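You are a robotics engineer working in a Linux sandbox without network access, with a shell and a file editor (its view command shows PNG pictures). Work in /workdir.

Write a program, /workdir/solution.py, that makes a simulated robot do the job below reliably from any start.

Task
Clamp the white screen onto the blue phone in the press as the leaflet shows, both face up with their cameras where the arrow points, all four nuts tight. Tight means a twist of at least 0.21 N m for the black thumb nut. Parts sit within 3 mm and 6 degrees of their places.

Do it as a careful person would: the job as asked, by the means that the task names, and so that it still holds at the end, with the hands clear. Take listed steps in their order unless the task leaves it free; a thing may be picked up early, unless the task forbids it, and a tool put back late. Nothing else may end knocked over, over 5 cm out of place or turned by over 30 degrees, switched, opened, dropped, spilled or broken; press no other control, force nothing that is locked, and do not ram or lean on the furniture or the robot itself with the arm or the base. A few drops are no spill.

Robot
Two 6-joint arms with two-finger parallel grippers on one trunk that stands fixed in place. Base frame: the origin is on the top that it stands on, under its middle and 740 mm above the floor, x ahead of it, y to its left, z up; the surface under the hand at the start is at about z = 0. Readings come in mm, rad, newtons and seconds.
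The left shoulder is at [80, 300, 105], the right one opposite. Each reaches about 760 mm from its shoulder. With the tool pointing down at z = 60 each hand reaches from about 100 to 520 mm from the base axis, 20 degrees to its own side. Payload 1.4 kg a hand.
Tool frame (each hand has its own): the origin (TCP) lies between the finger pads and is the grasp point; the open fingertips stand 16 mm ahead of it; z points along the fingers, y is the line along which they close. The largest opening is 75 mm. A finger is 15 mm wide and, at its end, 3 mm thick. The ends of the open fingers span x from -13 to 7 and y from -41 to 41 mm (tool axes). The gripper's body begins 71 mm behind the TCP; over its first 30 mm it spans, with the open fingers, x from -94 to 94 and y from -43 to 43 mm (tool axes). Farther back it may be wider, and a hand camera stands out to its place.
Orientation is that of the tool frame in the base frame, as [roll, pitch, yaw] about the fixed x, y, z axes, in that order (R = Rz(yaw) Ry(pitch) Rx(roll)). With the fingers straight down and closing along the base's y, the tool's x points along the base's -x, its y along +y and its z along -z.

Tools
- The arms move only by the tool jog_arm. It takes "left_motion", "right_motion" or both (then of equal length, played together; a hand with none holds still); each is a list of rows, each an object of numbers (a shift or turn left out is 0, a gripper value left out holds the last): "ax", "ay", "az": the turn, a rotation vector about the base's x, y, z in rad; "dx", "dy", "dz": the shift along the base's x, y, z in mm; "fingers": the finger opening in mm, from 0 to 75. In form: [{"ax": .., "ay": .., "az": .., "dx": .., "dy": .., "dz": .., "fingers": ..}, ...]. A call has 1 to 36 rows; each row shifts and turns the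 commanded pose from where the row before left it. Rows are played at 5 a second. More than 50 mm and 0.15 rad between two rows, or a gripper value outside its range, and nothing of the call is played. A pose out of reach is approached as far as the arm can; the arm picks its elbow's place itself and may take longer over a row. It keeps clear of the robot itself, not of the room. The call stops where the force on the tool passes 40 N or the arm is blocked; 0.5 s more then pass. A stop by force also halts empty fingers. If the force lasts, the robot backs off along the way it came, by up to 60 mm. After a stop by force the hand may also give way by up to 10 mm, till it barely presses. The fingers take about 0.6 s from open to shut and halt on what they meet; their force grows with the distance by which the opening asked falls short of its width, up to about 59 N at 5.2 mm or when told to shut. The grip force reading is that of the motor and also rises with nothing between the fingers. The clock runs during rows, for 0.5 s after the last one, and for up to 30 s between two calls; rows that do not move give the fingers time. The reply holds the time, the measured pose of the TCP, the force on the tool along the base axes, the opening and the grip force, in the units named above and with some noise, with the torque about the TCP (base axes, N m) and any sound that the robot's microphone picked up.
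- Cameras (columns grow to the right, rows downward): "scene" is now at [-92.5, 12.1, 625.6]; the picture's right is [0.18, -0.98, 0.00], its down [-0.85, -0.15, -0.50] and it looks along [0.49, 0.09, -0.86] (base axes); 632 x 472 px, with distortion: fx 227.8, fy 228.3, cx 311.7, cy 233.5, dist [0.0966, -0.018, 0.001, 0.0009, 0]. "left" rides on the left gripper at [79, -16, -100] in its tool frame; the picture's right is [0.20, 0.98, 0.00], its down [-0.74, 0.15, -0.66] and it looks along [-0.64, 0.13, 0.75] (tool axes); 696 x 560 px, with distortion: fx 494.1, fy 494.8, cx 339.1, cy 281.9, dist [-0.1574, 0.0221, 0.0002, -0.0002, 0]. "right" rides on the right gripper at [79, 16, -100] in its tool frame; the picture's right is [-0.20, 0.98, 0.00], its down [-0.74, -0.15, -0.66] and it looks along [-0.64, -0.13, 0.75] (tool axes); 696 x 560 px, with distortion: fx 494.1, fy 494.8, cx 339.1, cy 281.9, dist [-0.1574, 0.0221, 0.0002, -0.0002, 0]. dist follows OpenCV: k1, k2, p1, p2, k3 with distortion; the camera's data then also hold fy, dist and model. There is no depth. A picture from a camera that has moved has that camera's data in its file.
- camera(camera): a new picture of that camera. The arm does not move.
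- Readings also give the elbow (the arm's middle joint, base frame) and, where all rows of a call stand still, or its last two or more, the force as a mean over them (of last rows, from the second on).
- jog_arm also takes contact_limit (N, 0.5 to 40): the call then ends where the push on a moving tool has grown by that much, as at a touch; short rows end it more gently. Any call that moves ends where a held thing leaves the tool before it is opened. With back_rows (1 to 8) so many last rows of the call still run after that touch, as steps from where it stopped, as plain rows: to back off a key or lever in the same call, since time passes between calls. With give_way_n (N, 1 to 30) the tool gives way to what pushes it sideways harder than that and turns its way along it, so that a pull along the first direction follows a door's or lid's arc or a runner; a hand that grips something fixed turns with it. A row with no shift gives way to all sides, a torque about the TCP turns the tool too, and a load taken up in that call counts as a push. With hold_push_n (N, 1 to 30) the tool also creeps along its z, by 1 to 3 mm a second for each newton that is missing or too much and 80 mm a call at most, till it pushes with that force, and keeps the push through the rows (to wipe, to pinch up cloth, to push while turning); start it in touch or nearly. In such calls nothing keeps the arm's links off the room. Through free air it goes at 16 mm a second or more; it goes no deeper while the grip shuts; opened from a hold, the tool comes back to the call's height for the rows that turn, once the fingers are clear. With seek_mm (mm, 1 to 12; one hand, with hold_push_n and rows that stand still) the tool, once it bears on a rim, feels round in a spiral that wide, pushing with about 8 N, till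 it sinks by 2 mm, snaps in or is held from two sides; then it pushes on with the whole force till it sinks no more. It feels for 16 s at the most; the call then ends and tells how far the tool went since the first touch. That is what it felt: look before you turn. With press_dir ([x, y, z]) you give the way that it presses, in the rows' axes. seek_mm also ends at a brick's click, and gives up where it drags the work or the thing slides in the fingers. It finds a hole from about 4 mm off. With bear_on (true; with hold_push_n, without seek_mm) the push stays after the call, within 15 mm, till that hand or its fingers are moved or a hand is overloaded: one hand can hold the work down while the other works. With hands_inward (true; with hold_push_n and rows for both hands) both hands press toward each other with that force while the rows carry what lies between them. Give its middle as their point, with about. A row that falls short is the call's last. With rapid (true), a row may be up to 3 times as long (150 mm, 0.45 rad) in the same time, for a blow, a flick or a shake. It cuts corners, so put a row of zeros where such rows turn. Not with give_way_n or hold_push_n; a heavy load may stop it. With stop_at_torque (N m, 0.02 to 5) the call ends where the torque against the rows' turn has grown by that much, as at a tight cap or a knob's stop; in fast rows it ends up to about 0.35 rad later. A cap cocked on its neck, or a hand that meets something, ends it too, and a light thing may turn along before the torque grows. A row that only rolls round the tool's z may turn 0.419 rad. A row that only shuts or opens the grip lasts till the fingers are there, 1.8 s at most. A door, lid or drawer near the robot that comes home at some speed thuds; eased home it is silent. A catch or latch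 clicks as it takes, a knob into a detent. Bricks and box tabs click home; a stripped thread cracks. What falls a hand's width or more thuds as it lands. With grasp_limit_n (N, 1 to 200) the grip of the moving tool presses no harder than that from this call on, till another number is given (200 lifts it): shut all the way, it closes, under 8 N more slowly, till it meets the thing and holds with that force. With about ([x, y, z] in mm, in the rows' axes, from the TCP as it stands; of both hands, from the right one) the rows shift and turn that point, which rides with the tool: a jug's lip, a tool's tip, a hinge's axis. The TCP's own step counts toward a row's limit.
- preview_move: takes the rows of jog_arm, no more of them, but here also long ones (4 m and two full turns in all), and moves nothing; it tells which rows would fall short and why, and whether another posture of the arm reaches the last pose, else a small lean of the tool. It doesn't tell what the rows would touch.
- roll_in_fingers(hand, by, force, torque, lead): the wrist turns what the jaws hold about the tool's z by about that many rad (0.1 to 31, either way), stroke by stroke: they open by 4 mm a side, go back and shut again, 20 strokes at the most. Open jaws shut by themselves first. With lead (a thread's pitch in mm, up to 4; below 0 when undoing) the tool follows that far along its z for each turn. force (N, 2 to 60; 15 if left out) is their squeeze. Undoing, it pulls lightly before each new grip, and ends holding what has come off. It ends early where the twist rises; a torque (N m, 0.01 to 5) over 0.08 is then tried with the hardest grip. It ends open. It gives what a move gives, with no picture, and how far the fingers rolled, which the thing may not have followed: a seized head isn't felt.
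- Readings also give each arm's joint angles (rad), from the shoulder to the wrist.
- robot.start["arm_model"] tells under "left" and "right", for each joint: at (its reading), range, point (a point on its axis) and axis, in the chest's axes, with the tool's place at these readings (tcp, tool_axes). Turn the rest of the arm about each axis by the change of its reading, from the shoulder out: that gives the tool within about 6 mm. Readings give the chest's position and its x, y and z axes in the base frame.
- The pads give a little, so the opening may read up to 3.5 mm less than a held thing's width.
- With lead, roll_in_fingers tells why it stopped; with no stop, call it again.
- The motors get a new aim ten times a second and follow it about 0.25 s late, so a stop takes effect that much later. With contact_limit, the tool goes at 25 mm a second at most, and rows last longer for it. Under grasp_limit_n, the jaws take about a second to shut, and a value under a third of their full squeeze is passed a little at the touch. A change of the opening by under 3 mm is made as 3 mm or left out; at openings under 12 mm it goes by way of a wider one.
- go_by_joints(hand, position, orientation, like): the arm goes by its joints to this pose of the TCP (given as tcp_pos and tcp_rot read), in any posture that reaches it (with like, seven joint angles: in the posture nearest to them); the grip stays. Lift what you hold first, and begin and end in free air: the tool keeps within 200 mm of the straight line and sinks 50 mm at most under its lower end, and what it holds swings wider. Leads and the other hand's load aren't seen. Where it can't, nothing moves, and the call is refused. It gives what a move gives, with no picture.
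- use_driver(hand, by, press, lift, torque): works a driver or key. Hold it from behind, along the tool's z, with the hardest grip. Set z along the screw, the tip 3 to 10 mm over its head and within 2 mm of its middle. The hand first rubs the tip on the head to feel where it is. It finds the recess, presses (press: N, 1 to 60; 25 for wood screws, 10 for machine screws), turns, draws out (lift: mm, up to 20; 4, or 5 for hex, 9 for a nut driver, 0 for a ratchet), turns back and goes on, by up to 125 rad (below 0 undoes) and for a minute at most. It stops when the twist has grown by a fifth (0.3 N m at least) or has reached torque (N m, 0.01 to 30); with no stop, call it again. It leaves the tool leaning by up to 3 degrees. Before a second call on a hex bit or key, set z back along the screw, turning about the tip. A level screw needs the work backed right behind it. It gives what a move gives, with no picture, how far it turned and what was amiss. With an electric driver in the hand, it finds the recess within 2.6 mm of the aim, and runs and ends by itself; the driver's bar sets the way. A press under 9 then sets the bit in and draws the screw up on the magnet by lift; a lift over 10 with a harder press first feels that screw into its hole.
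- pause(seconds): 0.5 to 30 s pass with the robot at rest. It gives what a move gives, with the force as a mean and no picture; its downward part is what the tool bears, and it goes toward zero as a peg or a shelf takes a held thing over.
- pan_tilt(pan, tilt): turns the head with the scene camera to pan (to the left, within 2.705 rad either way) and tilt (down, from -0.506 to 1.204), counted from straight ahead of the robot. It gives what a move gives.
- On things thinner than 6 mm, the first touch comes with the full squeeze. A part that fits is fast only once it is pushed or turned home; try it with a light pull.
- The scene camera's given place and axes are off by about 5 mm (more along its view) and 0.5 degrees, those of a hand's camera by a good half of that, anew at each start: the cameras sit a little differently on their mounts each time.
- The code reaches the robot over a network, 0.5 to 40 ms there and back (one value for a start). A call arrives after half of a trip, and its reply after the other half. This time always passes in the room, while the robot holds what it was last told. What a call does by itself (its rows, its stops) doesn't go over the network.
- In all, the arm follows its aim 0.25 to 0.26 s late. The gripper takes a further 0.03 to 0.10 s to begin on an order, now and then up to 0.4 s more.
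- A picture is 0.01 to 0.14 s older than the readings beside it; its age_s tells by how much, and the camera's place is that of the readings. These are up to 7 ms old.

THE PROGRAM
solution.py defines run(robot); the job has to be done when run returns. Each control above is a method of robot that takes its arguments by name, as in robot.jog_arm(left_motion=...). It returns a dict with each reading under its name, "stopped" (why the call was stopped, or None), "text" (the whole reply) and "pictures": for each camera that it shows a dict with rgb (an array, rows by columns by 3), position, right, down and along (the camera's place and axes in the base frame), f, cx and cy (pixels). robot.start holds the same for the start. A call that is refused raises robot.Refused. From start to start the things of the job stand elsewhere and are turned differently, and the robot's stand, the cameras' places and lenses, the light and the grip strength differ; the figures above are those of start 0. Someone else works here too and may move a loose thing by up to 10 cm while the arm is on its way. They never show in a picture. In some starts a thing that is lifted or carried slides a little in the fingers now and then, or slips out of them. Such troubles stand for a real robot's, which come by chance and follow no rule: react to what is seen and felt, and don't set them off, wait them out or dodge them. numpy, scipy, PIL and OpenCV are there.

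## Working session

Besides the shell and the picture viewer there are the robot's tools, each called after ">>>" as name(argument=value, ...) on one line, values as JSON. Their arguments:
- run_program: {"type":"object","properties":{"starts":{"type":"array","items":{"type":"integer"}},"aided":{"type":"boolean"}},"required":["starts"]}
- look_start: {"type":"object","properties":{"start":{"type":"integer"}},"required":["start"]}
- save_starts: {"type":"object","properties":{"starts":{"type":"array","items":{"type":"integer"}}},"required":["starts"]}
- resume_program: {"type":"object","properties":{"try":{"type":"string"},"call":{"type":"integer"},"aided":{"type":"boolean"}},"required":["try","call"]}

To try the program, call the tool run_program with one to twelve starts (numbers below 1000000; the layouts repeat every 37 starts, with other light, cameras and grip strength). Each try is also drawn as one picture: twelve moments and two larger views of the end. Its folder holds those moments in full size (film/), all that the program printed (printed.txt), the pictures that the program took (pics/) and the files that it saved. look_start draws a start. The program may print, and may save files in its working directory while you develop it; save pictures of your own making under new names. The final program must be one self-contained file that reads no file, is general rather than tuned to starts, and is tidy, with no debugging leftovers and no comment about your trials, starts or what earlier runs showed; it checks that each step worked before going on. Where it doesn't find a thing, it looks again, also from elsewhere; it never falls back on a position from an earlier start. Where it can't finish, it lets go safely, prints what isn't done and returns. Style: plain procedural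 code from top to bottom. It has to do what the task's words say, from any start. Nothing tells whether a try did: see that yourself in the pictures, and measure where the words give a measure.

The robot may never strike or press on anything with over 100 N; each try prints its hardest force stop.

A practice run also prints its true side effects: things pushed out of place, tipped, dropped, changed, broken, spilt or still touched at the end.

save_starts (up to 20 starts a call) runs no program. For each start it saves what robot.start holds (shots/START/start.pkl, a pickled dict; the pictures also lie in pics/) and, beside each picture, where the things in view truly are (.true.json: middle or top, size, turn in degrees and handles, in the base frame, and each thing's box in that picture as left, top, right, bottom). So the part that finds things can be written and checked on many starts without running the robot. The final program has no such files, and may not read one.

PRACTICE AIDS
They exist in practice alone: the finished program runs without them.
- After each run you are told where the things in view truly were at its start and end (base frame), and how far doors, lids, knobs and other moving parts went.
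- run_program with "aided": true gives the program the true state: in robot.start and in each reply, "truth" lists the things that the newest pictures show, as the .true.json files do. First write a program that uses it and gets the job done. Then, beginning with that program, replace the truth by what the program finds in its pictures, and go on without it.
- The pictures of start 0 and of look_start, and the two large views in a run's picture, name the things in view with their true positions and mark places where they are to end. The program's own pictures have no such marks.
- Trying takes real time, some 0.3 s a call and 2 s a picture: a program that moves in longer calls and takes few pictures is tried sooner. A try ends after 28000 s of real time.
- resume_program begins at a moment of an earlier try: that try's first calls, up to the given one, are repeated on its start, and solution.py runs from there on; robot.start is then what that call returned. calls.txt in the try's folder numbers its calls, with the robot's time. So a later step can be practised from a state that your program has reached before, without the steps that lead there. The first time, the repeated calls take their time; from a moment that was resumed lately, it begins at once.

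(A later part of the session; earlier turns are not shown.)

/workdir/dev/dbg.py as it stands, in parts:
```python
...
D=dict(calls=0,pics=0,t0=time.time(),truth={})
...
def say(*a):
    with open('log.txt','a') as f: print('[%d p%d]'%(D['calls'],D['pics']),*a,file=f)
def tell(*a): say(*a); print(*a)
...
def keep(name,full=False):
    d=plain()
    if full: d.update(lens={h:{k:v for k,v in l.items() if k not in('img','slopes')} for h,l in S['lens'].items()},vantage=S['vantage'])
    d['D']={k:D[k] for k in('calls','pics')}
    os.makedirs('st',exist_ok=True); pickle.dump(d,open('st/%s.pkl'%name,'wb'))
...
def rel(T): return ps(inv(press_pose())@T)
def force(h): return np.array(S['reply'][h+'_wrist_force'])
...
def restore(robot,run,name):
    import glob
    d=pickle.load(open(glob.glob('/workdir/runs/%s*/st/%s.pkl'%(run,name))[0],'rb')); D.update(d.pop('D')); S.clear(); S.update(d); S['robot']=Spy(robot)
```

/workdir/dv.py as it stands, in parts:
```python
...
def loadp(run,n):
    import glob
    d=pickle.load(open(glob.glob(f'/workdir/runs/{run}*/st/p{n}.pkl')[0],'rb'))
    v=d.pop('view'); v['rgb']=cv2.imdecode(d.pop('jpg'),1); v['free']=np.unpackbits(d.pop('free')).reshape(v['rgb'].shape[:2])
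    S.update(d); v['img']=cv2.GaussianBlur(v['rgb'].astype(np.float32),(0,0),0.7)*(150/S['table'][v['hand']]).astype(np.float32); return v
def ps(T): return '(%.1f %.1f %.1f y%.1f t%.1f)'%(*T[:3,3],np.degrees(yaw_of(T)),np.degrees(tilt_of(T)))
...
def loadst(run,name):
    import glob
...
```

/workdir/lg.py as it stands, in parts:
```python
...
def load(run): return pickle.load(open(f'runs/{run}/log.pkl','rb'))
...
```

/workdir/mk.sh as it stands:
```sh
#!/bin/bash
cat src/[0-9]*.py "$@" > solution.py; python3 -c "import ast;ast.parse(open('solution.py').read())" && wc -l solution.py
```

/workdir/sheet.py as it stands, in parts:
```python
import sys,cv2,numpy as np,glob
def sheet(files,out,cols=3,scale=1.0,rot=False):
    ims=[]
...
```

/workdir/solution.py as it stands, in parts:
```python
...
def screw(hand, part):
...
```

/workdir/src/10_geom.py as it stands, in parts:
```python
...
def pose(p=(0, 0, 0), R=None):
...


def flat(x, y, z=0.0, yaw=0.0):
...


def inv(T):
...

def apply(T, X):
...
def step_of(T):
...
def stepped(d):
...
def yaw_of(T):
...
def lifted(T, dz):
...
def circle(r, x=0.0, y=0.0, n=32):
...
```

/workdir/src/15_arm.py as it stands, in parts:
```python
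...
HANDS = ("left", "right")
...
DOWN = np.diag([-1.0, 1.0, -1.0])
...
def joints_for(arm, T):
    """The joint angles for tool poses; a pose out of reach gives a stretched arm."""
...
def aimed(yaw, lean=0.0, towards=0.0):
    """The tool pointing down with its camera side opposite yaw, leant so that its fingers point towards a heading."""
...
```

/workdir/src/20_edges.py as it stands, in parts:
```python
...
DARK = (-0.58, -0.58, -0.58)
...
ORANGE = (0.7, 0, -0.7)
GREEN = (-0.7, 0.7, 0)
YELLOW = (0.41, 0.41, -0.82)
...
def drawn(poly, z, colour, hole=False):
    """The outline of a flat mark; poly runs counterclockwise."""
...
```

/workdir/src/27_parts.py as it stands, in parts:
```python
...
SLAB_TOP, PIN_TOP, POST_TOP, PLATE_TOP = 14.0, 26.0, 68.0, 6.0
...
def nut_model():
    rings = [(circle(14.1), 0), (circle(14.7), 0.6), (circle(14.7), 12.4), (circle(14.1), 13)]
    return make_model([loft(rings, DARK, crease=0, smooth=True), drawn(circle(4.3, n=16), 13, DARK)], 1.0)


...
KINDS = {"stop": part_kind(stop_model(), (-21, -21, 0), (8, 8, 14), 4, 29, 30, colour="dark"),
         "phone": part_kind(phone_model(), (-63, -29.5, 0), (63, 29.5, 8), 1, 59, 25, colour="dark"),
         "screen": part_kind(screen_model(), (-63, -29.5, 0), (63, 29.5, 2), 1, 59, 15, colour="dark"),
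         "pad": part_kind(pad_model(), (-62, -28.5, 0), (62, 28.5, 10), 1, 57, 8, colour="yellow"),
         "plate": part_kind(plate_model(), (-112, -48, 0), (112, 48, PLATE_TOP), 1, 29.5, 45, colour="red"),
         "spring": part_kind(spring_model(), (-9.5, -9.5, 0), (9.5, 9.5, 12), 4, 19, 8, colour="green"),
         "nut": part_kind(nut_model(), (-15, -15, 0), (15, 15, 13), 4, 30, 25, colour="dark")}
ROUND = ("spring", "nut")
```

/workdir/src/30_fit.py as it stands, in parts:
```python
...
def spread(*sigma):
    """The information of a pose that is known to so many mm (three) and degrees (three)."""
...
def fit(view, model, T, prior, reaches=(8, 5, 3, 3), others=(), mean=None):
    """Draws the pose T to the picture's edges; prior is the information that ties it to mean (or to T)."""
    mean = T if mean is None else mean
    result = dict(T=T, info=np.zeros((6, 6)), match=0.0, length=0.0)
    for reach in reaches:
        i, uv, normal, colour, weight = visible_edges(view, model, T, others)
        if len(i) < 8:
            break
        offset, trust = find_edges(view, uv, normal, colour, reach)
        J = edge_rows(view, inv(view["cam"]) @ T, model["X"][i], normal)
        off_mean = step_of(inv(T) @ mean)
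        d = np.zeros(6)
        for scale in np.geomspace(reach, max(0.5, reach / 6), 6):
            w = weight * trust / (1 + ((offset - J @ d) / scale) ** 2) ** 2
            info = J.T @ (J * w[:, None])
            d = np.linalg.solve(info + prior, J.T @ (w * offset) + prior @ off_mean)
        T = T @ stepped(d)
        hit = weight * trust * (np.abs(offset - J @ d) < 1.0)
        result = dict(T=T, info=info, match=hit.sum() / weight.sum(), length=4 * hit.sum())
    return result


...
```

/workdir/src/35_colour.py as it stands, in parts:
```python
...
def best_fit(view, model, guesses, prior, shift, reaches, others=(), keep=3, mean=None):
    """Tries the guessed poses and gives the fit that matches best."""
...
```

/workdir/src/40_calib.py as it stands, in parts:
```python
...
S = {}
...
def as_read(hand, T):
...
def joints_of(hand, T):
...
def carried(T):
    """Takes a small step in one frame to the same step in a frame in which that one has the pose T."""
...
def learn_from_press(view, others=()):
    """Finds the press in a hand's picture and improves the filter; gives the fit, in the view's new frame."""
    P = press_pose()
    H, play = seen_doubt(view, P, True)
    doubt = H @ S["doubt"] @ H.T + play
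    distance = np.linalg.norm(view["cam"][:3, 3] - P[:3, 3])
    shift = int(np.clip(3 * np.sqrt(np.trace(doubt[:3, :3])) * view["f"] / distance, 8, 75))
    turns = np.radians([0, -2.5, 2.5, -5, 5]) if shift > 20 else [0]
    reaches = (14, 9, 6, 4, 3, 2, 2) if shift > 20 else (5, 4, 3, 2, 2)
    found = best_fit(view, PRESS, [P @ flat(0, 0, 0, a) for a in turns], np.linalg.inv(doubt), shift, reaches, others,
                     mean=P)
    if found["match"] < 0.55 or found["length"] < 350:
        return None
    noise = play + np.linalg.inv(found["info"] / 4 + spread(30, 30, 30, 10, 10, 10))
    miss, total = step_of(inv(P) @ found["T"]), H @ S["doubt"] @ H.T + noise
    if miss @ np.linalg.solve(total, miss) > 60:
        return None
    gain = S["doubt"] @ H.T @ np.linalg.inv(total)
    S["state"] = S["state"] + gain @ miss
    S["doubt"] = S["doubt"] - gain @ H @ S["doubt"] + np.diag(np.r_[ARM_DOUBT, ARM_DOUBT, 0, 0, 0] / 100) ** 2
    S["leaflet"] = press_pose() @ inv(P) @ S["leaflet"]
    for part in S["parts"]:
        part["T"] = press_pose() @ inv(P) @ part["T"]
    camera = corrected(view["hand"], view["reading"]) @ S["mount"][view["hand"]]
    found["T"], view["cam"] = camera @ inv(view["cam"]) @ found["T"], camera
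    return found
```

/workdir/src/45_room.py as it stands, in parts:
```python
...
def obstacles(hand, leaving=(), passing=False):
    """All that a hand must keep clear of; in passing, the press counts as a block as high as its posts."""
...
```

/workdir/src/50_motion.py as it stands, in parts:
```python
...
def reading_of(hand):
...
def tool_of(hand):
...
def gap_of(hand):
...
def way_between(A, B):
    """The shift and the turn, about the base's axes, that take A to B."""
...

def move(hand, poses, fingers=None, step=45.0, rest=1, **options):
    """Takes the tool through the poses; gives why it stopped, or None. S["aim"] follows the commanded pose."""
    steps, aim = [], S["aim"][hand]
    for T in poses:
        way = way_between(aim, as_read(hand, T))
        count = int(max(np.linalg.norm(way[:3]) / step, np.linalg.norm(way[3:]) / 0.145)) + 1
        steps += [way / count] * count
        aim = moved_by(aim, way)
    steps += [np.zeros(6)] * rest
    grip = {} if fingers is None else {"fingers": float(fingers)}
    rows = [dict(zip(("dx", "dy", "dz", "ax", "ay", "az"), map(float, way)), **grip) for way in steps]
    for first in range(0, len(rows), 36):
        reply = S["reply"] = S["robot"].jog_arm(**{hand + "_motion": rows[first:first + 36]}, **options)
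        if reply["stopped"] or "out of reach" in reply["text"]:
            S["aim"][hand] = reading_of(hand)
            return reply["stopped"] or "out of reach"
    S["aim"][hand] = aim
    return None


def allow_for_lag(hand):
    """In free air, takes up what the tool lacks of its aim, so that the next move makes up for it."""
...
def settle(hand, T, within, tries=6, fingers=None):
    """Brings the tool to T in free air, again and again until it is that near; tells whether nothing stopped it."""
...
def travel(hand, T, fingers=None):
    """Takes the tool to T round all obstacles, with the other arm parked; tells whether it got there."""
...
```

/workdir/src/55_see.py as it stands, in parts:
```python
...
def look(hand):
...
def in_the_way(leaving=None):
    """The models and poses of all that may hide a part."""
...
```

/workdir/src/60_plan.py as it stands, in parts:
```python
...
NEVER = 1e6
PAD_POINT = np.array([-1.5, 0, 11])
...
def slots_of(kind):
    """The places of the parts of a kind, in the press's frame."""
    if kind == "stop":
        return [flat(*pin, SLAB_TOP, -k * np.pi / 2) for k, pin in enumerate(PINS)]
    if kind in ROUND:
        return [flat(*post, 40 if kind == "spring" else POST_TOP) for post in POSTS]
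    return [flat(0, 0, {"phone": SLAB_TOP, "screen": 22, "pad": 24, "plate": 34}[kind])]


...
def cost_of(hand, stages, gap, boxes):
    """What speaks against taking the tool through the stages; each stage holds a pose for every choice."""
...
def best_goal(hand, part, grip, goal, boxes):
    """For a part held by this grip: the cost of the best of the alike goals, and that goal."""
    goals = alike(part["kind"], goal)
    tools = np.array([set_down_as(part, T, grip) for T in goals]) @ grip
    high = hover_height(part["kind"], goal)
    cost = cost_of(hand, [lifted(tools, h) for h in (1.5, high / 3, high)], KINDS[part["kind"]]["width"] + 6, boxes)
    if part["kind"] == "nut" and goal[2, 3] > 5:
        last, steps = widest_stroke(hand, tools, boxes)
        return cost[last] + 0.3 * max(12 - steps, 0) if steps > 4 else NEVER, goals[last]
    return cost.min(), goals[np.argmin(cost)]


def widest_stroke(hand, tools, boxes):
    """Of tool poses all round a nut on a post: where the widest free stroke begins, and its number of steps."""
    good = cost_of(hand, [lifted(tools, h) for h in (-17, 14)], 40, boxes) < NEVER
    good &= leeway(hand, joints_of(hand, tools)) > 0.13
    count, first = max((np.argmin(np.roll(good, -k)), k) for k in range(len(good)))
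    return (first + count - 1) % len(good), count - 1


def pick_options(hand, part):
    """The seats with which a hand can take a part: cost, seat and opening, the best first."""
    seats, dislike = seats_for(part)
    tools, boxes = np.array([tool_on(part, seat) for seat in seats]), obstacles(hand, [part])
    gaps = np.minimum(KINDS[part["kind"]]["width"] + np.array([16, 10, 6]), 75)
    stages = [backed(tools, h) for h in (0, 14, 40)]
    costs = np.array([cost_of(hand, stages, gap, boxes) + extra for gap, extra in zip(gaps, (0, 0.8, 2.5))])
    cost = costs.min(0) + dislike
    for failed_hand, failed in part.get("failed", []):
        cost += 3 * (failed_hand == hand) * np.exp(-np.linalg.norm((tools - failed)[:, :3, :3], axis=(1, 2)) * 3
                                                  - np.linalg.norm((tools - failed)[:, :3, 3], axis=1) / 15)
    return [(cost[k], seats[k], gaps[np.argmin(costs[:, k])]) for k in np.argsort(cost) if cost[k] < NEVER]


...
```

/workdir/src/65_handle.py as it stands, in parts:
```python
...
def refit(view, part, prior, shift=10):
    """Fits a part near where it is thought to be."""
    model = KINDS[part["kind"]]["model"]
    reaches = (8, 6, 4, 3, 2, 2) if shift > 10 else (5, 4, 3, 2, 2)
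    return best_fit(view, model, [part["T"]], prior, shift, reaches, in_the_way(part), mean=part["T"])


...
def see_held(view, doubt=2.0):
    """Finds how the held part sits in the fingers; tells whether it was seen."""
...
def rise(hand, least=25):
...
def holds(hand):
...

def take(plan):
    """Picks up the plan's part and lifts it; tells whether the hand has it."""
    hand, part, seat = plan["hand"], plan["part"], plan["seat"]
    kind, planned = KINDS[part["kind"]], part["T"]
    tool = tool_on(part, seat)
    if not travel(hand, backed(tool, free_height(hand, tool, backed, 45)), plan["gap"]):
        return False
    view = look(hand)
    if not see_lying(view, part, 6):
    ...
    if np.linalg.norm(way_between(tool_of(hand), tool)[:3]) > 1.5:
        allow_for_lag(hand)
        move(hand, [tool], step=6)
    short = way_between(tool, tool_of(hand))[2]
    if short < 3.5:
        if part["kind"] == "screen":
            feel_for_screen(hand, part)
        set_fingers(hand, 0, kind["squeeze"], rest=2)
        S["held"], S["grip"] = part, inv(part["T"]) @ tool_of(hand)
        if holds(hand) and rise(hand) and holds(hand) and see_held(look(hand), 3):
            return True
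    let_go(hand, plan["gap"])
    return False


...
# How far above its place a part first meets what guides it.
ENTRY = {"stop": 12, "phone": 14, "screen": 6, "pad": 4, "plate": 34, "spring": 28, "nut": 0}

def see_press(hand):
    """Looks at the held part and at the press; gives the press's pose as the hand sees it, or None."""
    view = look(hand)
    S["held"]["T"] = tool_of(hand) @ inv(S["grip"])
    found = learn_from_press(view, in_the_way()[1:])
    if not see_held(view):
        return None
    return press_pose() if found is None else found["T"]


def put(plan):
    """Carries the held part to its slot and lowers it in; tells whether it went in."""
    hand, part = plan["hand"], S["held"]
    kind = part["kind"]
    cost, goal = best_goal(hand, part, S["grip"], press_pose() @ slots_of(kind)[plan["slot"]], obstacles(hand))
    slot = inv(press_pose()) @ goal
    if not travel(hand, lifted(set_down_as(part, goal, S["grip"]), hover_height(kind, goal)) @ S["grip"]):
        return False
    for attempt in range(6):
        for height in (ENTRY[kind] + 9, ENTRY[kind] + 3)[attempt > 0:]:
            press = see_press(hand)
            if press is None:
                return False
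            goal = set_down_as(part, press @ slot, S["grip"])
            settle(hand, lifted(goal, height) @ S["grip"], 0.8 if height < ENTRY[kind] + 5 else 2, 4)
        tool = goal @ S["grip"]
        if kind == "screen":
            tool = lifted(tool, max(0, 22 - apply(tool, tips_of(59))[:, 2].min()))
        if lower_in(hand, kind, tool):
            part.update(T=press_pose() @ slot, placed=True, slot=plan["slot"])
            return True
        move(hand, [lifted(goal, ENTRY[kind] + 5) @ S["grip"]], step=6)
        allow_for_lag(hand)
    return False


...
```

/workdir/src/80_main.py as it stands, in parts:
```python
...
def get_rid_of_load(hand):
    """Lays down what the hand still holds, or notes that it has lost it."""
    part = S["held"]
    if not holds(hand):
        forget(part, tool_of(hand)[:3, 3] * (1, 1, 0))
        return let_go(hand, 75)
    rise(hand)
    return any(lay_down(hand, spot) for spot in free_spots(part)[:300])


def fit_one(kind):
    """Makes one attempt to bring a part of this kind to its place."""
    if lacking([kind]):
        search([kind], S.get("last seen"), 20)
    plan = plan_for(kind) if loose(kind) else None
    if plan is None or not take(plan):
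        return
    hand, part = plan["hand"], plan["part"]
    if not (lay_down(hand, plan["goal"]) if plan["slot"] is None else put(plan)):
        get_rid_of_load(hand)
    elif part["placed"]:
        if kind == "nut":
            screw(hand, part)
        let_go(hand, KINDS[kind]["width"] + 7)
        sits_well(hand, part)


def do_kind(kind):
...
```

View /workdir/v/s.png

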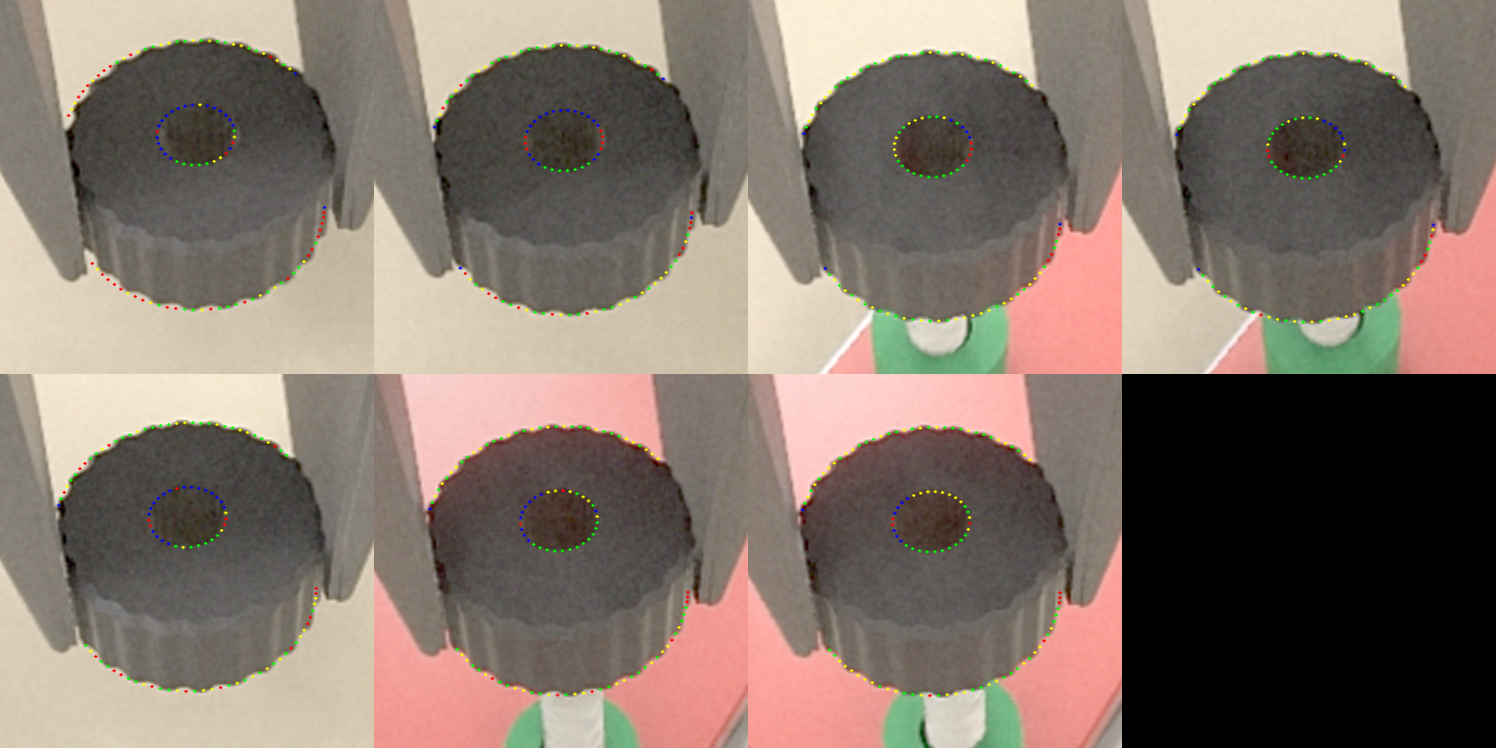

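```bash
cd /workdir && python3 - <<'E'
import re
def sub(f,a,b):
    s=open(f).read(); assert s.count(a)==1,(f,a,s.count(a)); open(f,'w').write(s.replace(a,b))
sub('src/30_fit.py','''        hit = weight * trust * (np.abs(offset - J @ d) < 1.0)''','''        hit = weight * trust * (np.abs(offset - J @ d) < np.maximum(1, 0.4 * np.linalg.norm(J[:, :3], axis=1)))''')
sub('src/20_edges.py','GREEN = (-0.7, 0.7, 0)','GREEN = (-0.85, 0.45, -0.25)')
s=open('src/20_edges.py').read()
s+='''

def narrowed(model, factor):
    return dict(model, X=model["X"] * (1, factor, 1), bodies=[planes / (1, factor, 1, 1) for planes in model["bodies"]])
'''
open('src/20_edges.py','w').write(s)
sub('src/27_parts.py','drawn(circle(4.3, n=16), 13, DARK)','drawn(circle(4, n=16), 13, DARK)')
sub('src/40_calib.py','found["length"] < 350','found["length"] < (350 if shift > 20 else 130)')
sub('src/65_handle.py','''    model = KINDS[part["kind"]]["model"]
    reaches''','''    model = KINDS[part["kind"]]["model"]
    if part is S["held"] and part["kind"] in SOFT:
        model = narrowed(model, min((gap_of(view["hand"]) + 1.8) / KINDS[part["kind"]]["width"], 1))
    reaches''')
sub('src/27_parts.py','ROUND = ("spring", "nut")','ROUND, SOFT = ("spring", "nut"), ("spring", "pad")')
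sub('src/27_parts.py','1, 57, 8,','1, 57, 5,')
sub('src/27_parts.py','4, 19, 8,','4, 19, 5,')
E
cat > t26.py <<'E'
from dv import *
for run,ns in (('013_start6',(65,66,67)),('013_start1',range(55,80))):
  for n in ns:
    v=loadp(run,n)
    if not S['held'] or S['held']['kind']!='pad': continue
    h=v['hand']; tool=tool_of(h); T=tool@inv(S['grip'])
    for add in (0.5,1.2,1.8,2.5):
        m=narrowed(KINDS['pad']['model'],(gap_of(h)+add)/57)
        G=carried(inv(inv(T)@tool@pose(PAD_POINT))); prior=G.T@spread(4,3,4,0.6,3,2)@G
        f=best_fit(v,m,[T],prior,25,(8,6,4,3,2,2),in_the_way(S['held']),mean=T); g=inv(f['T'])@tool
        print(n,gap_of(h),add,round(f['match'],2),apply(g,PAD_POINT))
E
python3 t26.py
```

```text
65 50.3 0.5 0.99 [0.05 0.03 9.12]
65 50.3 1.2 0.92 [0.59 0.12 9.9 ]
65 50.3 1.8 0.93 [ 0.93  0.17 10.52]
65 50.3 2.5 0.9 [ 1.3   0.18 11.31]
66 50.3 0.5 0.91 [0.23 0.11 9.19]
66 50.3 1.2 0.84 [0.66 0.2  9.97]
66 50.3 1.8 0.85 [ 0.94  0.23 10.44]
66 50.3 2.5 0.84 [ 1.28  0.27 11.31]
67 50.3 0.5 0.95 [0.08 0.07 9.18]
67 50.3 1.2 0.94 [ 0.7   0.3  10.03]
67 50.3 1.8 0.85 [ 1.07  0.44 10.66]
67 50.3 2.5 0.81 [ 1.47  0.64 11.38]
65 50.8 0.5 1.0 [-1.32 -0.04  9.59]
65 50.8 1.2 0.99 [-0.61  0.14 10.25]
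65 50.8 1.8 0.96 [-0.16  0.07 10.66]
65 50.8 2.5 0.95 [ 0.43  0.13 11.22]
66 50.8 0.5 0.98 [-1.35 -0.04  9.6 ]
66 50.8 1.2 0.94 [-0.64  0.01 10.22]
66 50.8 1.8 0.94 [-0.05  0.07 10.75]
66 50.8 2.5 0.95 [ 0.6   0.17 11.39]
67 50.8 0.5 0.99 [-1.46 -0.07  9.54]
67 50.8 1.2 0.98 [-0.78  0.04 10.14]
67 50.8 1.8 0.95 [-0.25  0.05 10.64]
67 50.8 2.5 0.95 [ 0.36  0.11 11.23]
```

```bash
cd /workdir && python3 - <<'E'
def sub(f,a,b):
    s=open(f).read(); assert s.count(a)==1,(f,a,s.count(a)); open(f,'w').write(s.replace(a,b))
sub('src/65_handle.py','(gap_of(view["hand"]) + 1.8)','(gap_of(view["hand"]) + SOFT[part["kind"]])')
sub('src/27_parts.py','ROUND, SOFT = ("spring", "nut"), ("spring", "pad")','ROUND = ("spring", "nut")\nSOFT = {"spring": 1.7, "pad": 0.4}  # by how much it stays wider than the opening that holds it')
sub('src/65_handle.py','''        S["held"], S["grip"] = part, inv(part["T"]) @ tool_of(hand)
        if holds(hand) and rise(hand) and holds(hand) and see_held(look(hand), 3):
            return True
''','''        S["held"], S["grip"] = part, grip_on(hand, part, tool)
        if holds(hand):
            if rise(hand) and holds(hand):
                see_held(look(hand), 2.5)
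                return True
            get_rid_of_load(hand)
            return False
''')
sub('src/65_handle.py','''def take(plan):''','''def grip_on(hand, part, meant):
    """The grip after the fingers have shut and drawn the part into their middle."""
    if part["kind"] in ROUND:
        part["T"] = part["T"] @ flat(0, 0, 0, yaw_of(inv(part["T"]) @ meant @ pose(R=DOWN)))
    return inv(part["T"]) @ meant @ stepped(step_of(inv(meant) @ tool_of(hand)) * (1, 0, 1, 0, 1, 0))


def take(plan):''')
sub('src/65_handle.py','"nut": 0}','"nut": 9}')
sub('src/65_handle.py','''    if not see_held(view):
        return None
''','''    see_held(view, 1.5) or see_held(view, 5)
''')
sub('src/65_handle.py','''            press = see_press(hand)
            if press is None:
                return False
''','''            if not holds(hand):
                return False
            press = see_press(hand)
''')
sub('src/65_handle.py','as the hand sees it, or None."""','as the hand sees it."""')
sub('src/60_plan.py','else POST_TOP) for post','else 59) for post')
sub('src/60_plan.py','''    if part["kind"] == "nut" and goal[2, 3] > 5:
        last, steps = widest_stroke(hand, tools, boxes)
        return cost[last] + 0.3 * max(12 - steps, 0) if steps > 4 else NEVER, goals[last]
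''','')
s=open('src/60_plan.py').read(); a=s.index('def widest_stroke'); b=s.index('def pick_options'); open('src/60_plan.py','w').write(s[:a]+s[b:])
sub('src/80_main.py','''        if kind == "nut":
            screw(hand, part)
''','')
E
cat > src/70_screw.py <<'E'

# ---------------------------------------------------------------- screwing the nuts down

PITCH = 1.25


def upright_on(nut, yaw):
    """The tool's pose straight above a nut, with the fingers round it."""
    return pose(apply(nut["T"], (0, 0, 18.5)), aimed(yaw))


def come_to_nut(nut):
    """Brings open fingers round a nut on its post; gives the hand, or None."""
    options = []
    for hand in HANDS:
        tools = np.array([upright_on(nut, a) for a in np.arange(72) * np.pi / 36])
        q = joints_of(hand, tools)
        k = np.argmin(np.abs(q[:, 5]))
        cost = cost_of(hand, [lifted(tools[k:k + 1], h) for h in (-11, 40)], 42, obstacles(hand, [nut]))[0]
        options.append((cost + 0.5 * S["parked"][hand], hand, k * np.pi / 36))
    cost, hand, yaw = min(options)
    if cost >= NEVER or not travel(hand, lifted(upright_on(nut, yaw), 90 - nut["T"][2, 3]), 44):
        return None
    settle(hand, lifted(upright_on(nut, yaw), 15), 1.5, 3)
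    see_nut(hand, nut)
    settle(hand, lifted(upright_on(nut, yaw), 0), 0.8, 4)
    return hand


def see_nut(hand, nut):
    view = look(hand)
    learn_from_press(view, in_the_way()[1:])
    found = refit(view, nut, spread(0.7, 0.7, 4, 1, 1, 0.1), 14)
    if found["match"] > 0.6:
        nut["T"] = flat(*found["T"][:3, 3])
    return found["match"] > 0.6
E
cat > dev/e6.py <<'E'
def run(robot):
    restore(robot,'013_start1','spring')
    ok=do_kind('nut'); keep('nut',True); tell('nut',ok,D['calls'])
    nuts=sorted([p for p in S['parts'] if p['kind']=='nut' and p['placed']],key=lambda p:p['slot'])
    for nut in nuts[:1]:
        hand=come_to_nut(nut); tell(hand,rel(nut['T']),S['reply'][hand+'_joint angles'])
        for by in (10,20):
            t=time.time(); c=D['clock']
            r=S['reply']=S['robot'].roll_in_fingers(hand=hand,by=by,force=15,lead=PITCH)
            tell(r['text'][:700] if by==10 else r['text'][:300]); tell('real',time.time()-t,'sim',D['clock']-c,r[hand+'_joint angles'],rel(tool_of(hand)))
            nut['T']=lifted(nut['T'],-by/6.28*PITCH); see_nut(hand,nut); tell(rel(nut['T']))
E
./mk.sh dev/dbg.py dev/e6.py
```

```text
1834 solution.py
```

>>> resume_program(try="013_start1", call=375)

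```text
start 1: the program crashed; ended at 708 s after 119 calls; force stops 0; side effects: pr nut3 is still touched; picture: runs/014_start1/film.png
truly, at the start (base frame, mm): corner stop middle [93.0, 3.0, 7.0], turned -15.0 degrees; corner stop middle [239.0, -117.0, 7.0], turned -85.0 degrees; corner stop middle [437.0, -138.0, 7.0], turned -38.0 degrees; corner stop middle [226.0, -51.0, 7.0], turned 140.0 degrees; blue phone body middle [384.0, 151.0, 9.0], turned -95.0 degrees; white screen middle [433.0, -20.0, 12.0], turned -84.0 degrees; yellow foam pad middle [219.0, 289.0, 5.0], turned -74.0 degrees; red press plate middle [433.0, -344.0, 17.0], turned 89.0 degrees; rubber spring middle [237.0, 13.0, 6.0], turned -166.0 degrees; rubber spring middle [261.0, -293.0, 6.0], turned 116.0 degrees; rubber spring middle [249.0, -372.0, 6.0], turned 37.0 degrees; rubber spring middle [224.0, -199.0, 6.0], turned 67.0 degrees; black thumb nut middle [83.0, -104.0, 7.0], turned 26.0 degrees; black thumb nut middle [328.0, -312.0, 7.0], turned 35.0 degrees; black thumb nut middle [326.0, -445.0, 7.0], turned -35.0 degrees; leaflet middle [608.0, -45.0, 133.0], turned -87.0 degrees
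truly, at the end (base frame, mm): corner stop middle [294.0, -142.0, 22.0], turned -179.0 degrees; corner stop middle [294.0, -13.0, 22.0], turned 89.0 degrees; blue phone body middle [324.0, -78.0, 19.0], turned -90.0 degrees; red press plate middle [324.0, -78.0, 51.0], turned 90.0 degrees; rubber spring middle [359.0, 20.0, 46.0], turned -134.0 degrees; rubber spring middle [290.0, -175.0, 46.0], turned 68.0 degrees; rubber spring middle [289.0, 21.0, 46.0], turned -145.0 degrees; rubber spring middle [360.0, -176.0, 46.0], turned -30.0 degrees; black thumb nut middle [290.0, -176.0, 66.0], turned -160.0 degrees; black thumb nut middle [290.0, 20.0, 66.0], turned 57.0 degrees; black thumb nut middle [360.0, 20.0, 66.0], turned 52.0 degrees; black thumb nut middle [360.0, -176.0, 66.0], turned -105.0 degrees; leaflet middle [608.0, -45.0, 133.0], turned -87.0 degrees
nut True 484
right (98.2 35.0 58.7 y88.6 t0.0) [0.358, 0.471, 0.0, 1.442, 1.328, 1.562, 0.014]
clock: 679.6
left_tcp_pos: [354.2, 321.0, 181.6]
left_tcp_rot: [3.129, 0.586, -3.093]
left_wrist_force: [0.4, 0.2, -0.9]
left_wrist_torque: [-0.01, -0.02, -0.01]
left_finger_gap: 63.6
left_grip_force: 0.0
left_joint angles: [-0.07, -0.265, 0.0, 1.892, 0.929, 1.573, -0.016]
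left_elbow: [11.0, 297.1, 359.8]
right_tcp_pos: [358.9, -185.6, 75.6]
right_tcp_rot: [-3.037, 0.038, 1.325]
right_wrist_force: [-1.7, 2.3, -0.4]
right_wrist_torque: [-0.04, -0.11, 0.04]
right_finger_gap: 29.2
right_grip_force: 9.8
right_joint angles: [0.236, 0.213, 0.0, 1.785, 1.255, 1.557, 2.054]
right_elbow: [133.9, -281.9, 363.0]
chest position: [0.0, 0.0, 105.0]
chest axes: [[1.0, 0.0, 0.0], [0.0, 1.0, 0.0], [0.0, 0.0,
real 9.429147958755493 sim 31.0 [0.236, 0.213, 0.0, 1.785, 1.255, 1.557, 2.054] (102.6 34.1 78.7 y164.8 t179.2)
(98.6 34.8 58.3 y88.6 t0.0)
clock: 708.1
left_tcp_pos: [354.2, 321.0, 181.6]
left_tcp_rot: [3.129, 0.586, -3.093]
left_wrist_force: [0.6, 0.1, 0.1]
left_wrist_torque: [-0.02, 0.01, 0.01]
left_finger_gap: 63.6
left_grip_force: 0.0
left_joint angles: [-0.07, -0.265, 0.0, 1.892, 0.929, 1.573, -0.016]
left_elbow: [11.0, 297.1, 359
Traceback (most recent call last):
  File "solution.py", line 1833, in run
    tell(r['text'][:700] if by==10 else r['text'][:300]); tell('real',time.time()-t,'sim',D['clock']-c,r[hand+'_joint angles'],rel(tool_of(hand)))
                                                                                          ~~~~~~~~~~^~
TypeError: unsupported operand type(s) for -: 'float' and 'NoneType'
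```

```bash
cd /workdir && tail -4 runs/014_start1/calls.txt; head -2 runs/014_start1/calls.txt; grep "STOP\|SOUND\|SITS\|PUT\|PLAN" runs/014_start1/log.txt | cut -c1-260
cat > dev/e6.py <<'E'
def tail(r): return ' | '.join(l for l in r['text'].split('\n') if not l.startswith(('left_','right_','chest','head','clock')))[:700]
def run(robot):
    restore(robot,'014_start1','nut')
    nuts=sorted([p for p in S['parts'] if p['kind']=='nut' and p['placed']],key=lambda p:p['slot'])
    for nut in nuts[:1]:
        hand=come_to_nut(nut); tell(hand,rel(nut['T']),S['reply'][hand+'_joint angles'])
        for by in (1.5,3,10,10):
            t=time.time(); c=S['reply']['clock']
            r=S['reply']=S['robot'].roll_in_fingers(hand=hand,by=by,force=15,lead=PITCH)
            tell(tail(r)); tell('real %.1f'%(time.time()-t),'sim',r['clock']-c,r[hand+'_joint angles'],rel(tool_of(hand)),gap_of(hand))
            see_nut(hand,nut); tell(rel(nut['T']))
E
./mk.sh dev/dbg.py dev/e6.py
```

```text
491 648.6 s jog_arm
492 679.6 s roll_in_fingers
493 679.6 s camera
494 708.1 s roll_in_fingers
1 1.4 s jog_arm
2 1.4 s camera
[375 p109] PLAN nut right slot 1 cost 0.5 seat [0.0, 0.0, 5.5, 0.13, 0.0] gap 46 at (215.2 -384.3 -0.9 y-0.1 t0.2)
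[399 p115] PUT True
[402 p116] SITS True nut
[402 p116] PLAN nut right slot 0 cost 0.7 seat [0.0, 0.0, 5.5, 0.13, 0.0] gap 46 at (351.7 -438.9 -1.8 y-0.1 t0.3)
[438 p123] PUT True
[441 p124] SITS True nut
[441 p124] PLAN nut right slot 2 cost 0.8 seat [0.0, 0.0, 0.0, 0.26, 0.0] gap 46 at (97.0 -105.3 -1.9 y-0.1 t0.3)
[461 p129] PUT True
[464 p130] SITS True nut
[464 p130] PLAN nut right slot 3 cost 1.2 seat [0.0, 0.0, 0.52, 0.26, 0.0] gap 46 at (348.5 -306.3 -2.5 y-0.1 t0.3)
[481 p135] PUT True
[484 p136] SITS True nut
[492 p137]   STOP roll_in_fingers the arm has no room for the strokes []
[494 p138]   STOP roll_in_fingers the arm has no room for the strokes []
1834 solution.py
```

```bash
cd /workdir && python3 - <<'E'
def sub(f,a,b):
    s=open(f).read(); assert s.count(a)==1,(f,a,s.count(a)); open(f,'w').write(s.replace(a,b))
sub('src/50_motion.py','step=45.0, rest=1, **options):','step=45.0, rest=1, wait=0, **options):')
sub('src/50_motion.py','steps, aim = [], S["aim"][hand]','steps, aim, swing = [np.zeros(6)] * wait, S["aim"][hand], 0.42 if options.get("rapid") else 0.145')
sub('src/50_motion.py','/ 0.145)) + 1','/ swing)) + 1')
E
cat > src/70_screw.py <<'E'

# ---------------------------------------------------------------- screwing the nuts down

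PITCH = 1.25
STROKE = 3.6


def upright_on(nut, yaw):
    """The tool's pose straight above a nut, with the fingers round it."""
    return pose(apply(nut["T"], (0, 0, 18.5)), aimed(yaw))


def come_to_nut(nut):
    """Brings open fingers round a nut on its post; gives the hand and the yaw at which a stroke begins, or None."""
    options, yaws = [], np.arange(72) * np.pi / 36
    for hand in HANDS:
        roll = joints_of(hand, np.array([upright_on(nut, a) for a in yaws]))[:, 5]
        first = yaws[np.argmin(np.abs(roll))] + STROKE / 2
        tools = np.array([upright_on(nut, first - a) for a in np.linspace(0, STROKE, 13)])
        cost = cost_of(hand, [tools, lifted(tools, 40)], 42, obstacles(hand, [nut]))
        options.append((cost.max() + np.linalg.norm(nut["T"][:2, 3] - S["arm"][hand]["shoulder"][0][:2]) / 200 + 0.5 * S["parked"][hand], hand, first))
    cost, hand, yaw = min(options)
    if cost >= NEVER or not travel(hand, lifted(upright_on(nut, yaw), 92 - nut["T"][2, 3]), 44):
        return None
    settle(hand, lifted(upright_on(nut, yaw), 15), 1.5, 2)
    see_nut(hand, nut)
    settle(hand, upright_on(nut, yaw), 1, 3)
    return hand, yaw


def see_nut(hand, nut):
    view = look(hand)
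    learn_from_press(view, in_the_way()[1:])
    found = refit(view, nut, spread(0.7, 0.7, 4, 1, 1, 0.1), 14)
    if found["match"] > 0.6:
        nut["T"] = flat(*found["T"][:3, 3])
    return found["match"] > 0.6


def twist_on(hand):
    return S["reply"][hand + "_wrist_torque"][2]


def swing(hand, nut, begin, end, fingers, **options):
    """Sets the fingers, then turns the tool about a nut from one yaw to another."""
    yaws = np.linspace(begin, end, 2 + int(abs(end - begin) / 0.41))[1:]
    return move(hand, [upright_on(nut, a) for a in yaws], fingers, wait=1, **options)
E
cat > dev/e6.py <<'E'
def lag(hand,nut,a): return way_between(upright_on(nut,a),tool_of(hand))*[1,1,1,57.3,57.3,57.3]
def run(robot):
    restore(robot,'014_start1','nut')
    nuts=sorted([p for p in S['parts'] if p['kind']=='nut' and p['placed']],key=lambda p:p['slot'])
    for level in (53,50.5,46):
      for nut in [nuts[k] for k in (0,2,1,3)]:
        t=time.time(); c=S['reply']['clock']
        hand,yaw=come_to_nut(nut); say('AT',nut['slot'],hand,rel(nut['T']))
        tw=[]
        for k in range(int(round((nut['T'][2,3]-level)/0.716))):
            r=swing(hand,nut,yaw,yaw-STROKE,0,rapid=True,grasp_limit_n=20)
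            tw.append(twist_on(hand)); say('stroke',lag(hand,nut,yaw-STROKE),force(hand),twist_on(hand),gap_of(hand),S['reply'][hand+'_grip_force'])
            if tw[-1]<0.17: nut['T']=lifted(nut['T'],-0.716)
            swing(hand,nut,yaw-STROKE,yaw,39,rapid=True); allow_for_lag(hand)
            if tw[-1]>0.17: break
        see_nut(hand,nut); tell(level,nut['slot'],hand,tw,rel(nut['T']),'real %d sim %d'%(time.time()-t,S['reply']['clock']-c))
        rise(hand,30)
      keep('L%d'%level,True); tell('calls',D['calls'])
E
./mk.sh dev/dbg.py dev/e6.py
```

```text
1852 solution.py
```

>>> resume_program(try="014_start1", call=484)

```text
start 1: the program crashed; ended at 644 s after 1 calls; force stops 0; side effects: none; picture: runs/015_start1/film.png
truly, at the start (base frame, mm): corner stop middle [93.0, 3.0, 7.0], turned -15.0 degrees; corner stop middle [239.0, -117.0, 7.0], turned -85.0 degrees; corner stop middle [437.0, -138.0, 7.0], turned -38.0 degrees; corner stop middle [226.0, -51.0, 7.0], turned 140.0 degrees; blue phone body middle [384.0, 151.0, 9.0], turned -95.0 degrees; white screen middle [433.0, -20.0, 12.0], turned -84.0 degrees; yellow foam pad middle [219.0, 289.0, 5.0], turned -74.0 degrees; red press plate middle [433.0, -344.0, 17.0], turned 89.0 degrees; rubber spring middle [237.0, 13.0, 6.0], turned -166.0 degrees; rubber spring middle [261.0, -293.0, 6.0], turned 116.0 degrees; rubber spring middle [249.0, -372.0, 6.0], turned 37.0 degrees; rubber spring middle [224.0, -199.0, 6.0], turned 67.0 degrees; black thumb nut middle [83.0, -104.0, 7.0], turned 26.0 degrees; black thumb nut middle [328.0, -312.0, 7.0], turned 35.0 degrees; black thumb nut middle [326.0, -445.0, 7.0], turned -35.0 degrees; leaflet middle [608.0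, -45.0, 133.0], turned -87.0 degrees
truly, at the end (base frame, mm): corner stop middle [294.0, -142.0, 22.0], turned -179.0 degrees; corner stop middle [356.0, -141.0, 22.0], turned -90.0 degrees; corner stop middle [294.0, -13.0, 22.0], turned 89.0 degrees; red press plate middle [324.0, -78.0, 51.0], turned 90.0 degrees; rubber spring middle [359.0, 20.0, 46.0], turned -134.0 degrees; rubber spring middle [290.0, -175.0, 46.0], turned 68.0 degrees; rubber spring middle [289.0, 21.0, 46.0], turned -145.0 degrees; rubber spring middle [360.0, -176.0, 46.0], turned -30.0 degrees; black thumb nut middle [290.0, -176.0, 66.0], turned -160.0 degrees; black thumb nut middle [290.0, 20.0, 66.0], turned 57.0 degrees; black thumb nut middle [376.0, -256.0, 7.0], turned 51.0 degrees; black thumb nut middle [360.0, -175.0, 66.0], turned 27.0 degrees; leaflet middle [608.0, -45.0, 133.0], turned -87.0 degrees
Traceback (most recent call last):
  File "solution.py", line 1842, in run
    hand,yaw=come_to_nut(nut); say('AT',nut['slot'],hand,rel(nut['T']))
    ^^^^^^^^
TypeError: cannot unpack non-iterable NoneType object
```

```bash
cd /workdir && cat runs/015_start1/log.txt; cat > t27.py <<'E'
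from dv import *
loadst('014_start1','nut')
for nut in [p for p in S['parts'] if p['kind']=='nut']:
    yaws=np.arange(72)*np.pi/36
    for hand in HANDS:
        roll = joints_of(hand, np.array([upright_on(nut, a) for a in yaws]))[:, 5]
        first = yaws[np.argmin(np.abs(roll))] + STROKE / 2
        tools = np.array([upright_on(nut, first - a) for a in np.linspace(0, STROKE, 13)])
        print(nut['slot'],hand,np.minimum(cost_of(hand, [tools, lifted(tools, 40)], 42, obstacles(hand, [nut])),99).round(1))
E
python3 t27.py
```

```text
[485 p136]   STOP jog_arm None ['right hand out of reach, approached as far as the arm can: row 17 (row 17: joint 6 at its end (1 is at the shoulder); short by 5.0 mm and 0.035 rad)']
[485 p136] TRAVEL FAILED right (376.6 -169.7 110.5 y-56.9 t180.0)
3 left [99. 99. 99. 99. 99. 99. 99. 99. 99. 99. 99. 99. 99.]
3 right [99. 99. 99. 99. 99. 99. 99. 99. 99. 99. 99. 99. 99.]
2 left [99. 99. 99. 99. 99. 99. 99. 99. 99. 99. 99. 99. 99.]
2 right [99. 99. 99. 99. 99. 99. 99. 99. 99. 99. 99. 99. 99.]
1 left [99. 99. 99. 99. 99. 99. 99. 99. 99. 99. 99. 99. 99.]
1 right [1.1 1.1 1.2 1.2 1.2 1.3 1.3 1.2 1.2 1.2 1.2 1.1 1.1]
0 left [99. 99. 99. 99. 99. 99. 99. 99. 99. 99. 99. 99. 99.]
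0 right [1.3 1.4 1.5 1.6 1.7 1.8 1.8 1.8 1.7 1.6 1.5 1.4 1.3]
```

View /workdir/runs/015_start1/film.png

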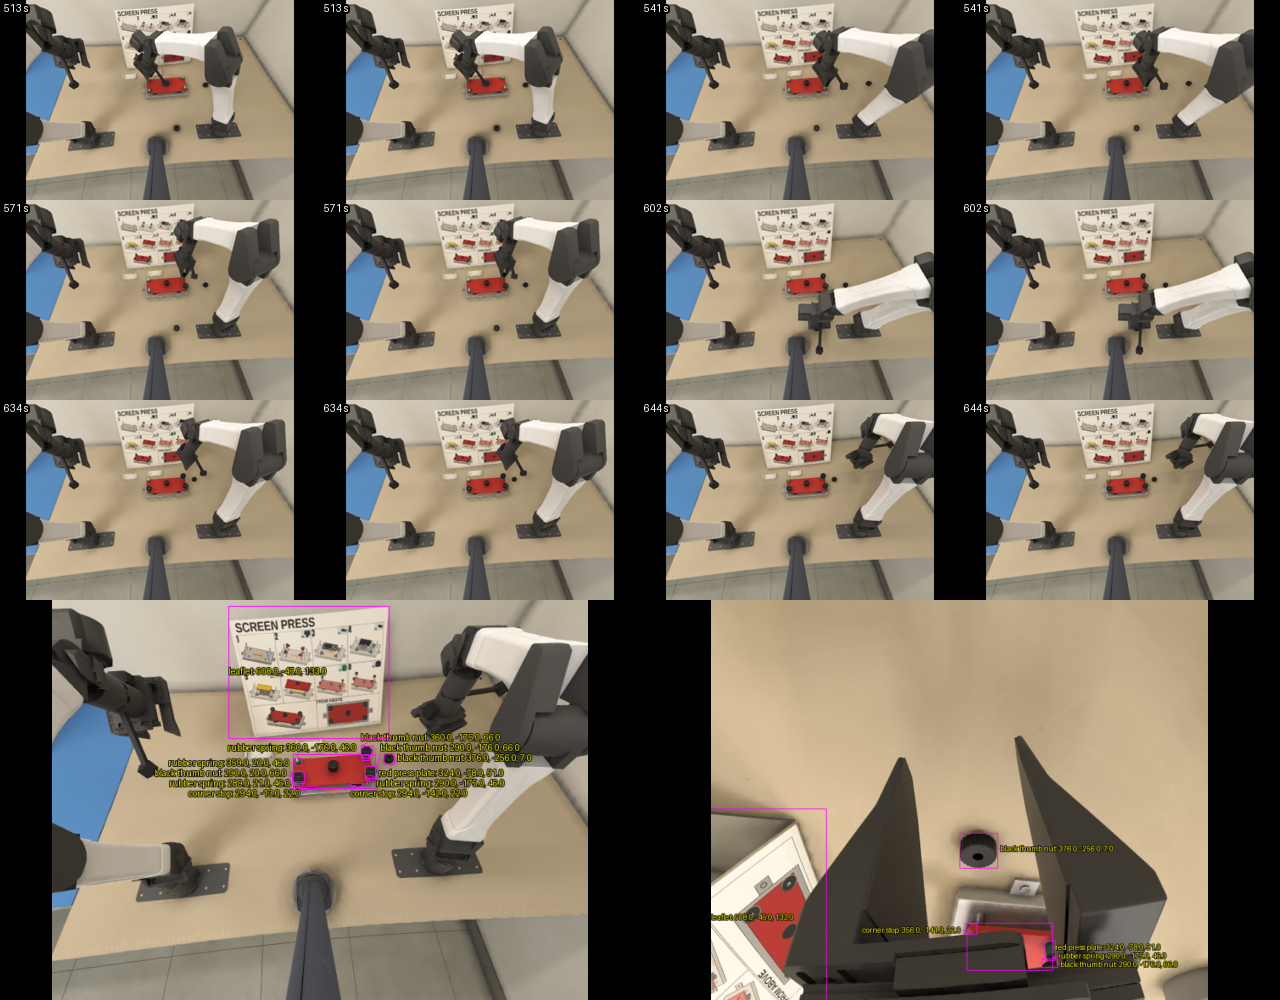

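```bash
cd /workdir && cat > t28.py <<'E'
from dv import *
for run in ('013_start1','013_start6'):
    print(run,[l.split('(')[1].split(' 0.0')[0] for l in open(f'runs/{run}/log.txt') if '] press' in l and '(' in l][:60:3])
    for name in ('ready','spring' if run[-1]=='1' else 'plate'):
        loadst(run,name); s=S['state']; sd=np.sqrt(np.diag(S['doubt'])); k=np.r_[np.full(6,57.3),1,1,1,57.3,57.3,57.3]
        print(name,s[:12]*k,'\n   ',s[12:24]*k,s[24:26],sd[24:26])
loadst('014_start1','nut'); print(S['arm']['right']['limits'].T)
nut=[p for p in S['parts'] if p['kind']=='nut' and p['slot']==0][0]
for a in (-56.9,): T=upright_on(nut,np.radians(a)); print(joints_of('right',T),joints_for(S['arm']['right'],as_read('right',T)))
print(ps(S['aim']['right']),ps(reading_of('right')))
E
python3 t28.py; python3 - <<'E'
import json
for s in (1,6):
    print([(t['name'],t['centre']) for t in json.load(open(f'/workdir/shots/{s}/pics/000_scene.true.json'))['things'] if 'press' in t['name'] or 'leaf' in t['name']])
E
```

```text
013_start1 ['327.9 -79.7', '334.6 -75.2', '337.9 -72.3', '338.3 -71.5', '338.7 -71.3', '339.0 -71.9', '338.7 -72.1', '339.1 -72.6', '339.3 -72.9', '339.3 -72.8', '339.3 -72.8', '339.2 -72.7', '339.3 -72.6', '339.3 -72.5', '339.3 -72.5', '339.2 -72.5']
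ready [-1.29  0.38  0.16 -1.06 -0.06  1.1   0.47  0.16 -1.68  0.02 -0.66  0.01] 
    [ 1.48  0.04 -0.18 -5.1   0.23  1.03 -1.06 -0.59 -0.33 -0.17 -0.56  0.01] [338.68 -71.24] [1.31 1.65]
spring [-1.5   0.76  0.03 -1.22 -0.14  0.77  0.56  0.88 -0.22  0.22 -0.84  0.02] 
    [ 1.3   0.09 -0.09 -5.09  0.24  1.01 -1.16 -1.26  0.07 -0.17 -0.59  0.01] [339.31 -72.51] [1.19 1.49]
013_start6 ['325.9 71.2', '323.8 68.5', '324.2 72.2', '323.9 72.2', '322.3 72.9', '322.2 72.6', '322.2 72.6', '322.5 72.4', '322.7 72.3', '322.6 72.3', '322.6 72.3', '322.6 72.2']
ready [ 0.52  0.34  0.4  -0.3   0.21  0.25  0.11  2.77 -0.81  0.07 -1.01 -0.  ] 
    [-0.87  1.17 -0.48  1.66 -1.1   4.04  0.2  -2.91 -1.26 -0.18 -1.02 -0.01] [322.14  72.77] [1.25 1.53]
plate [ 0.39  0.83 -0.12 -0.04  0.06  0.05  0.07  3.02 -1.37  0.12 -1.09 -0.  ] 
    [-0.91  1.24 -0.5   1.76 -1.08  4.02  0.22 -3.15 -1.13 -0.18 -1.02 -0.01] [322.69  72.4 ] [1.2  1.49]
[[-2.58 -1.54  0.03 -1.54  0.03 -2.06]
 [ 3.02  2.06  3.05  1.54  3.11  2.06]]
[0.27 0.34 1.63 1.19 1.57 1.26] [0.24 0.34 1.63 1.27 1.56 1.24]
(363.7 0.8 100.5 y-134.4 t170.1) (364.4 1.6 100.2 y-134.3 t170.2)
[('red press plate', [433.0, -344.0, 17.0]), ('leaflet', [608.0, -45.0, 133.0])]
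[('red press plate', [483.0, -242.0, 17.0])]
```

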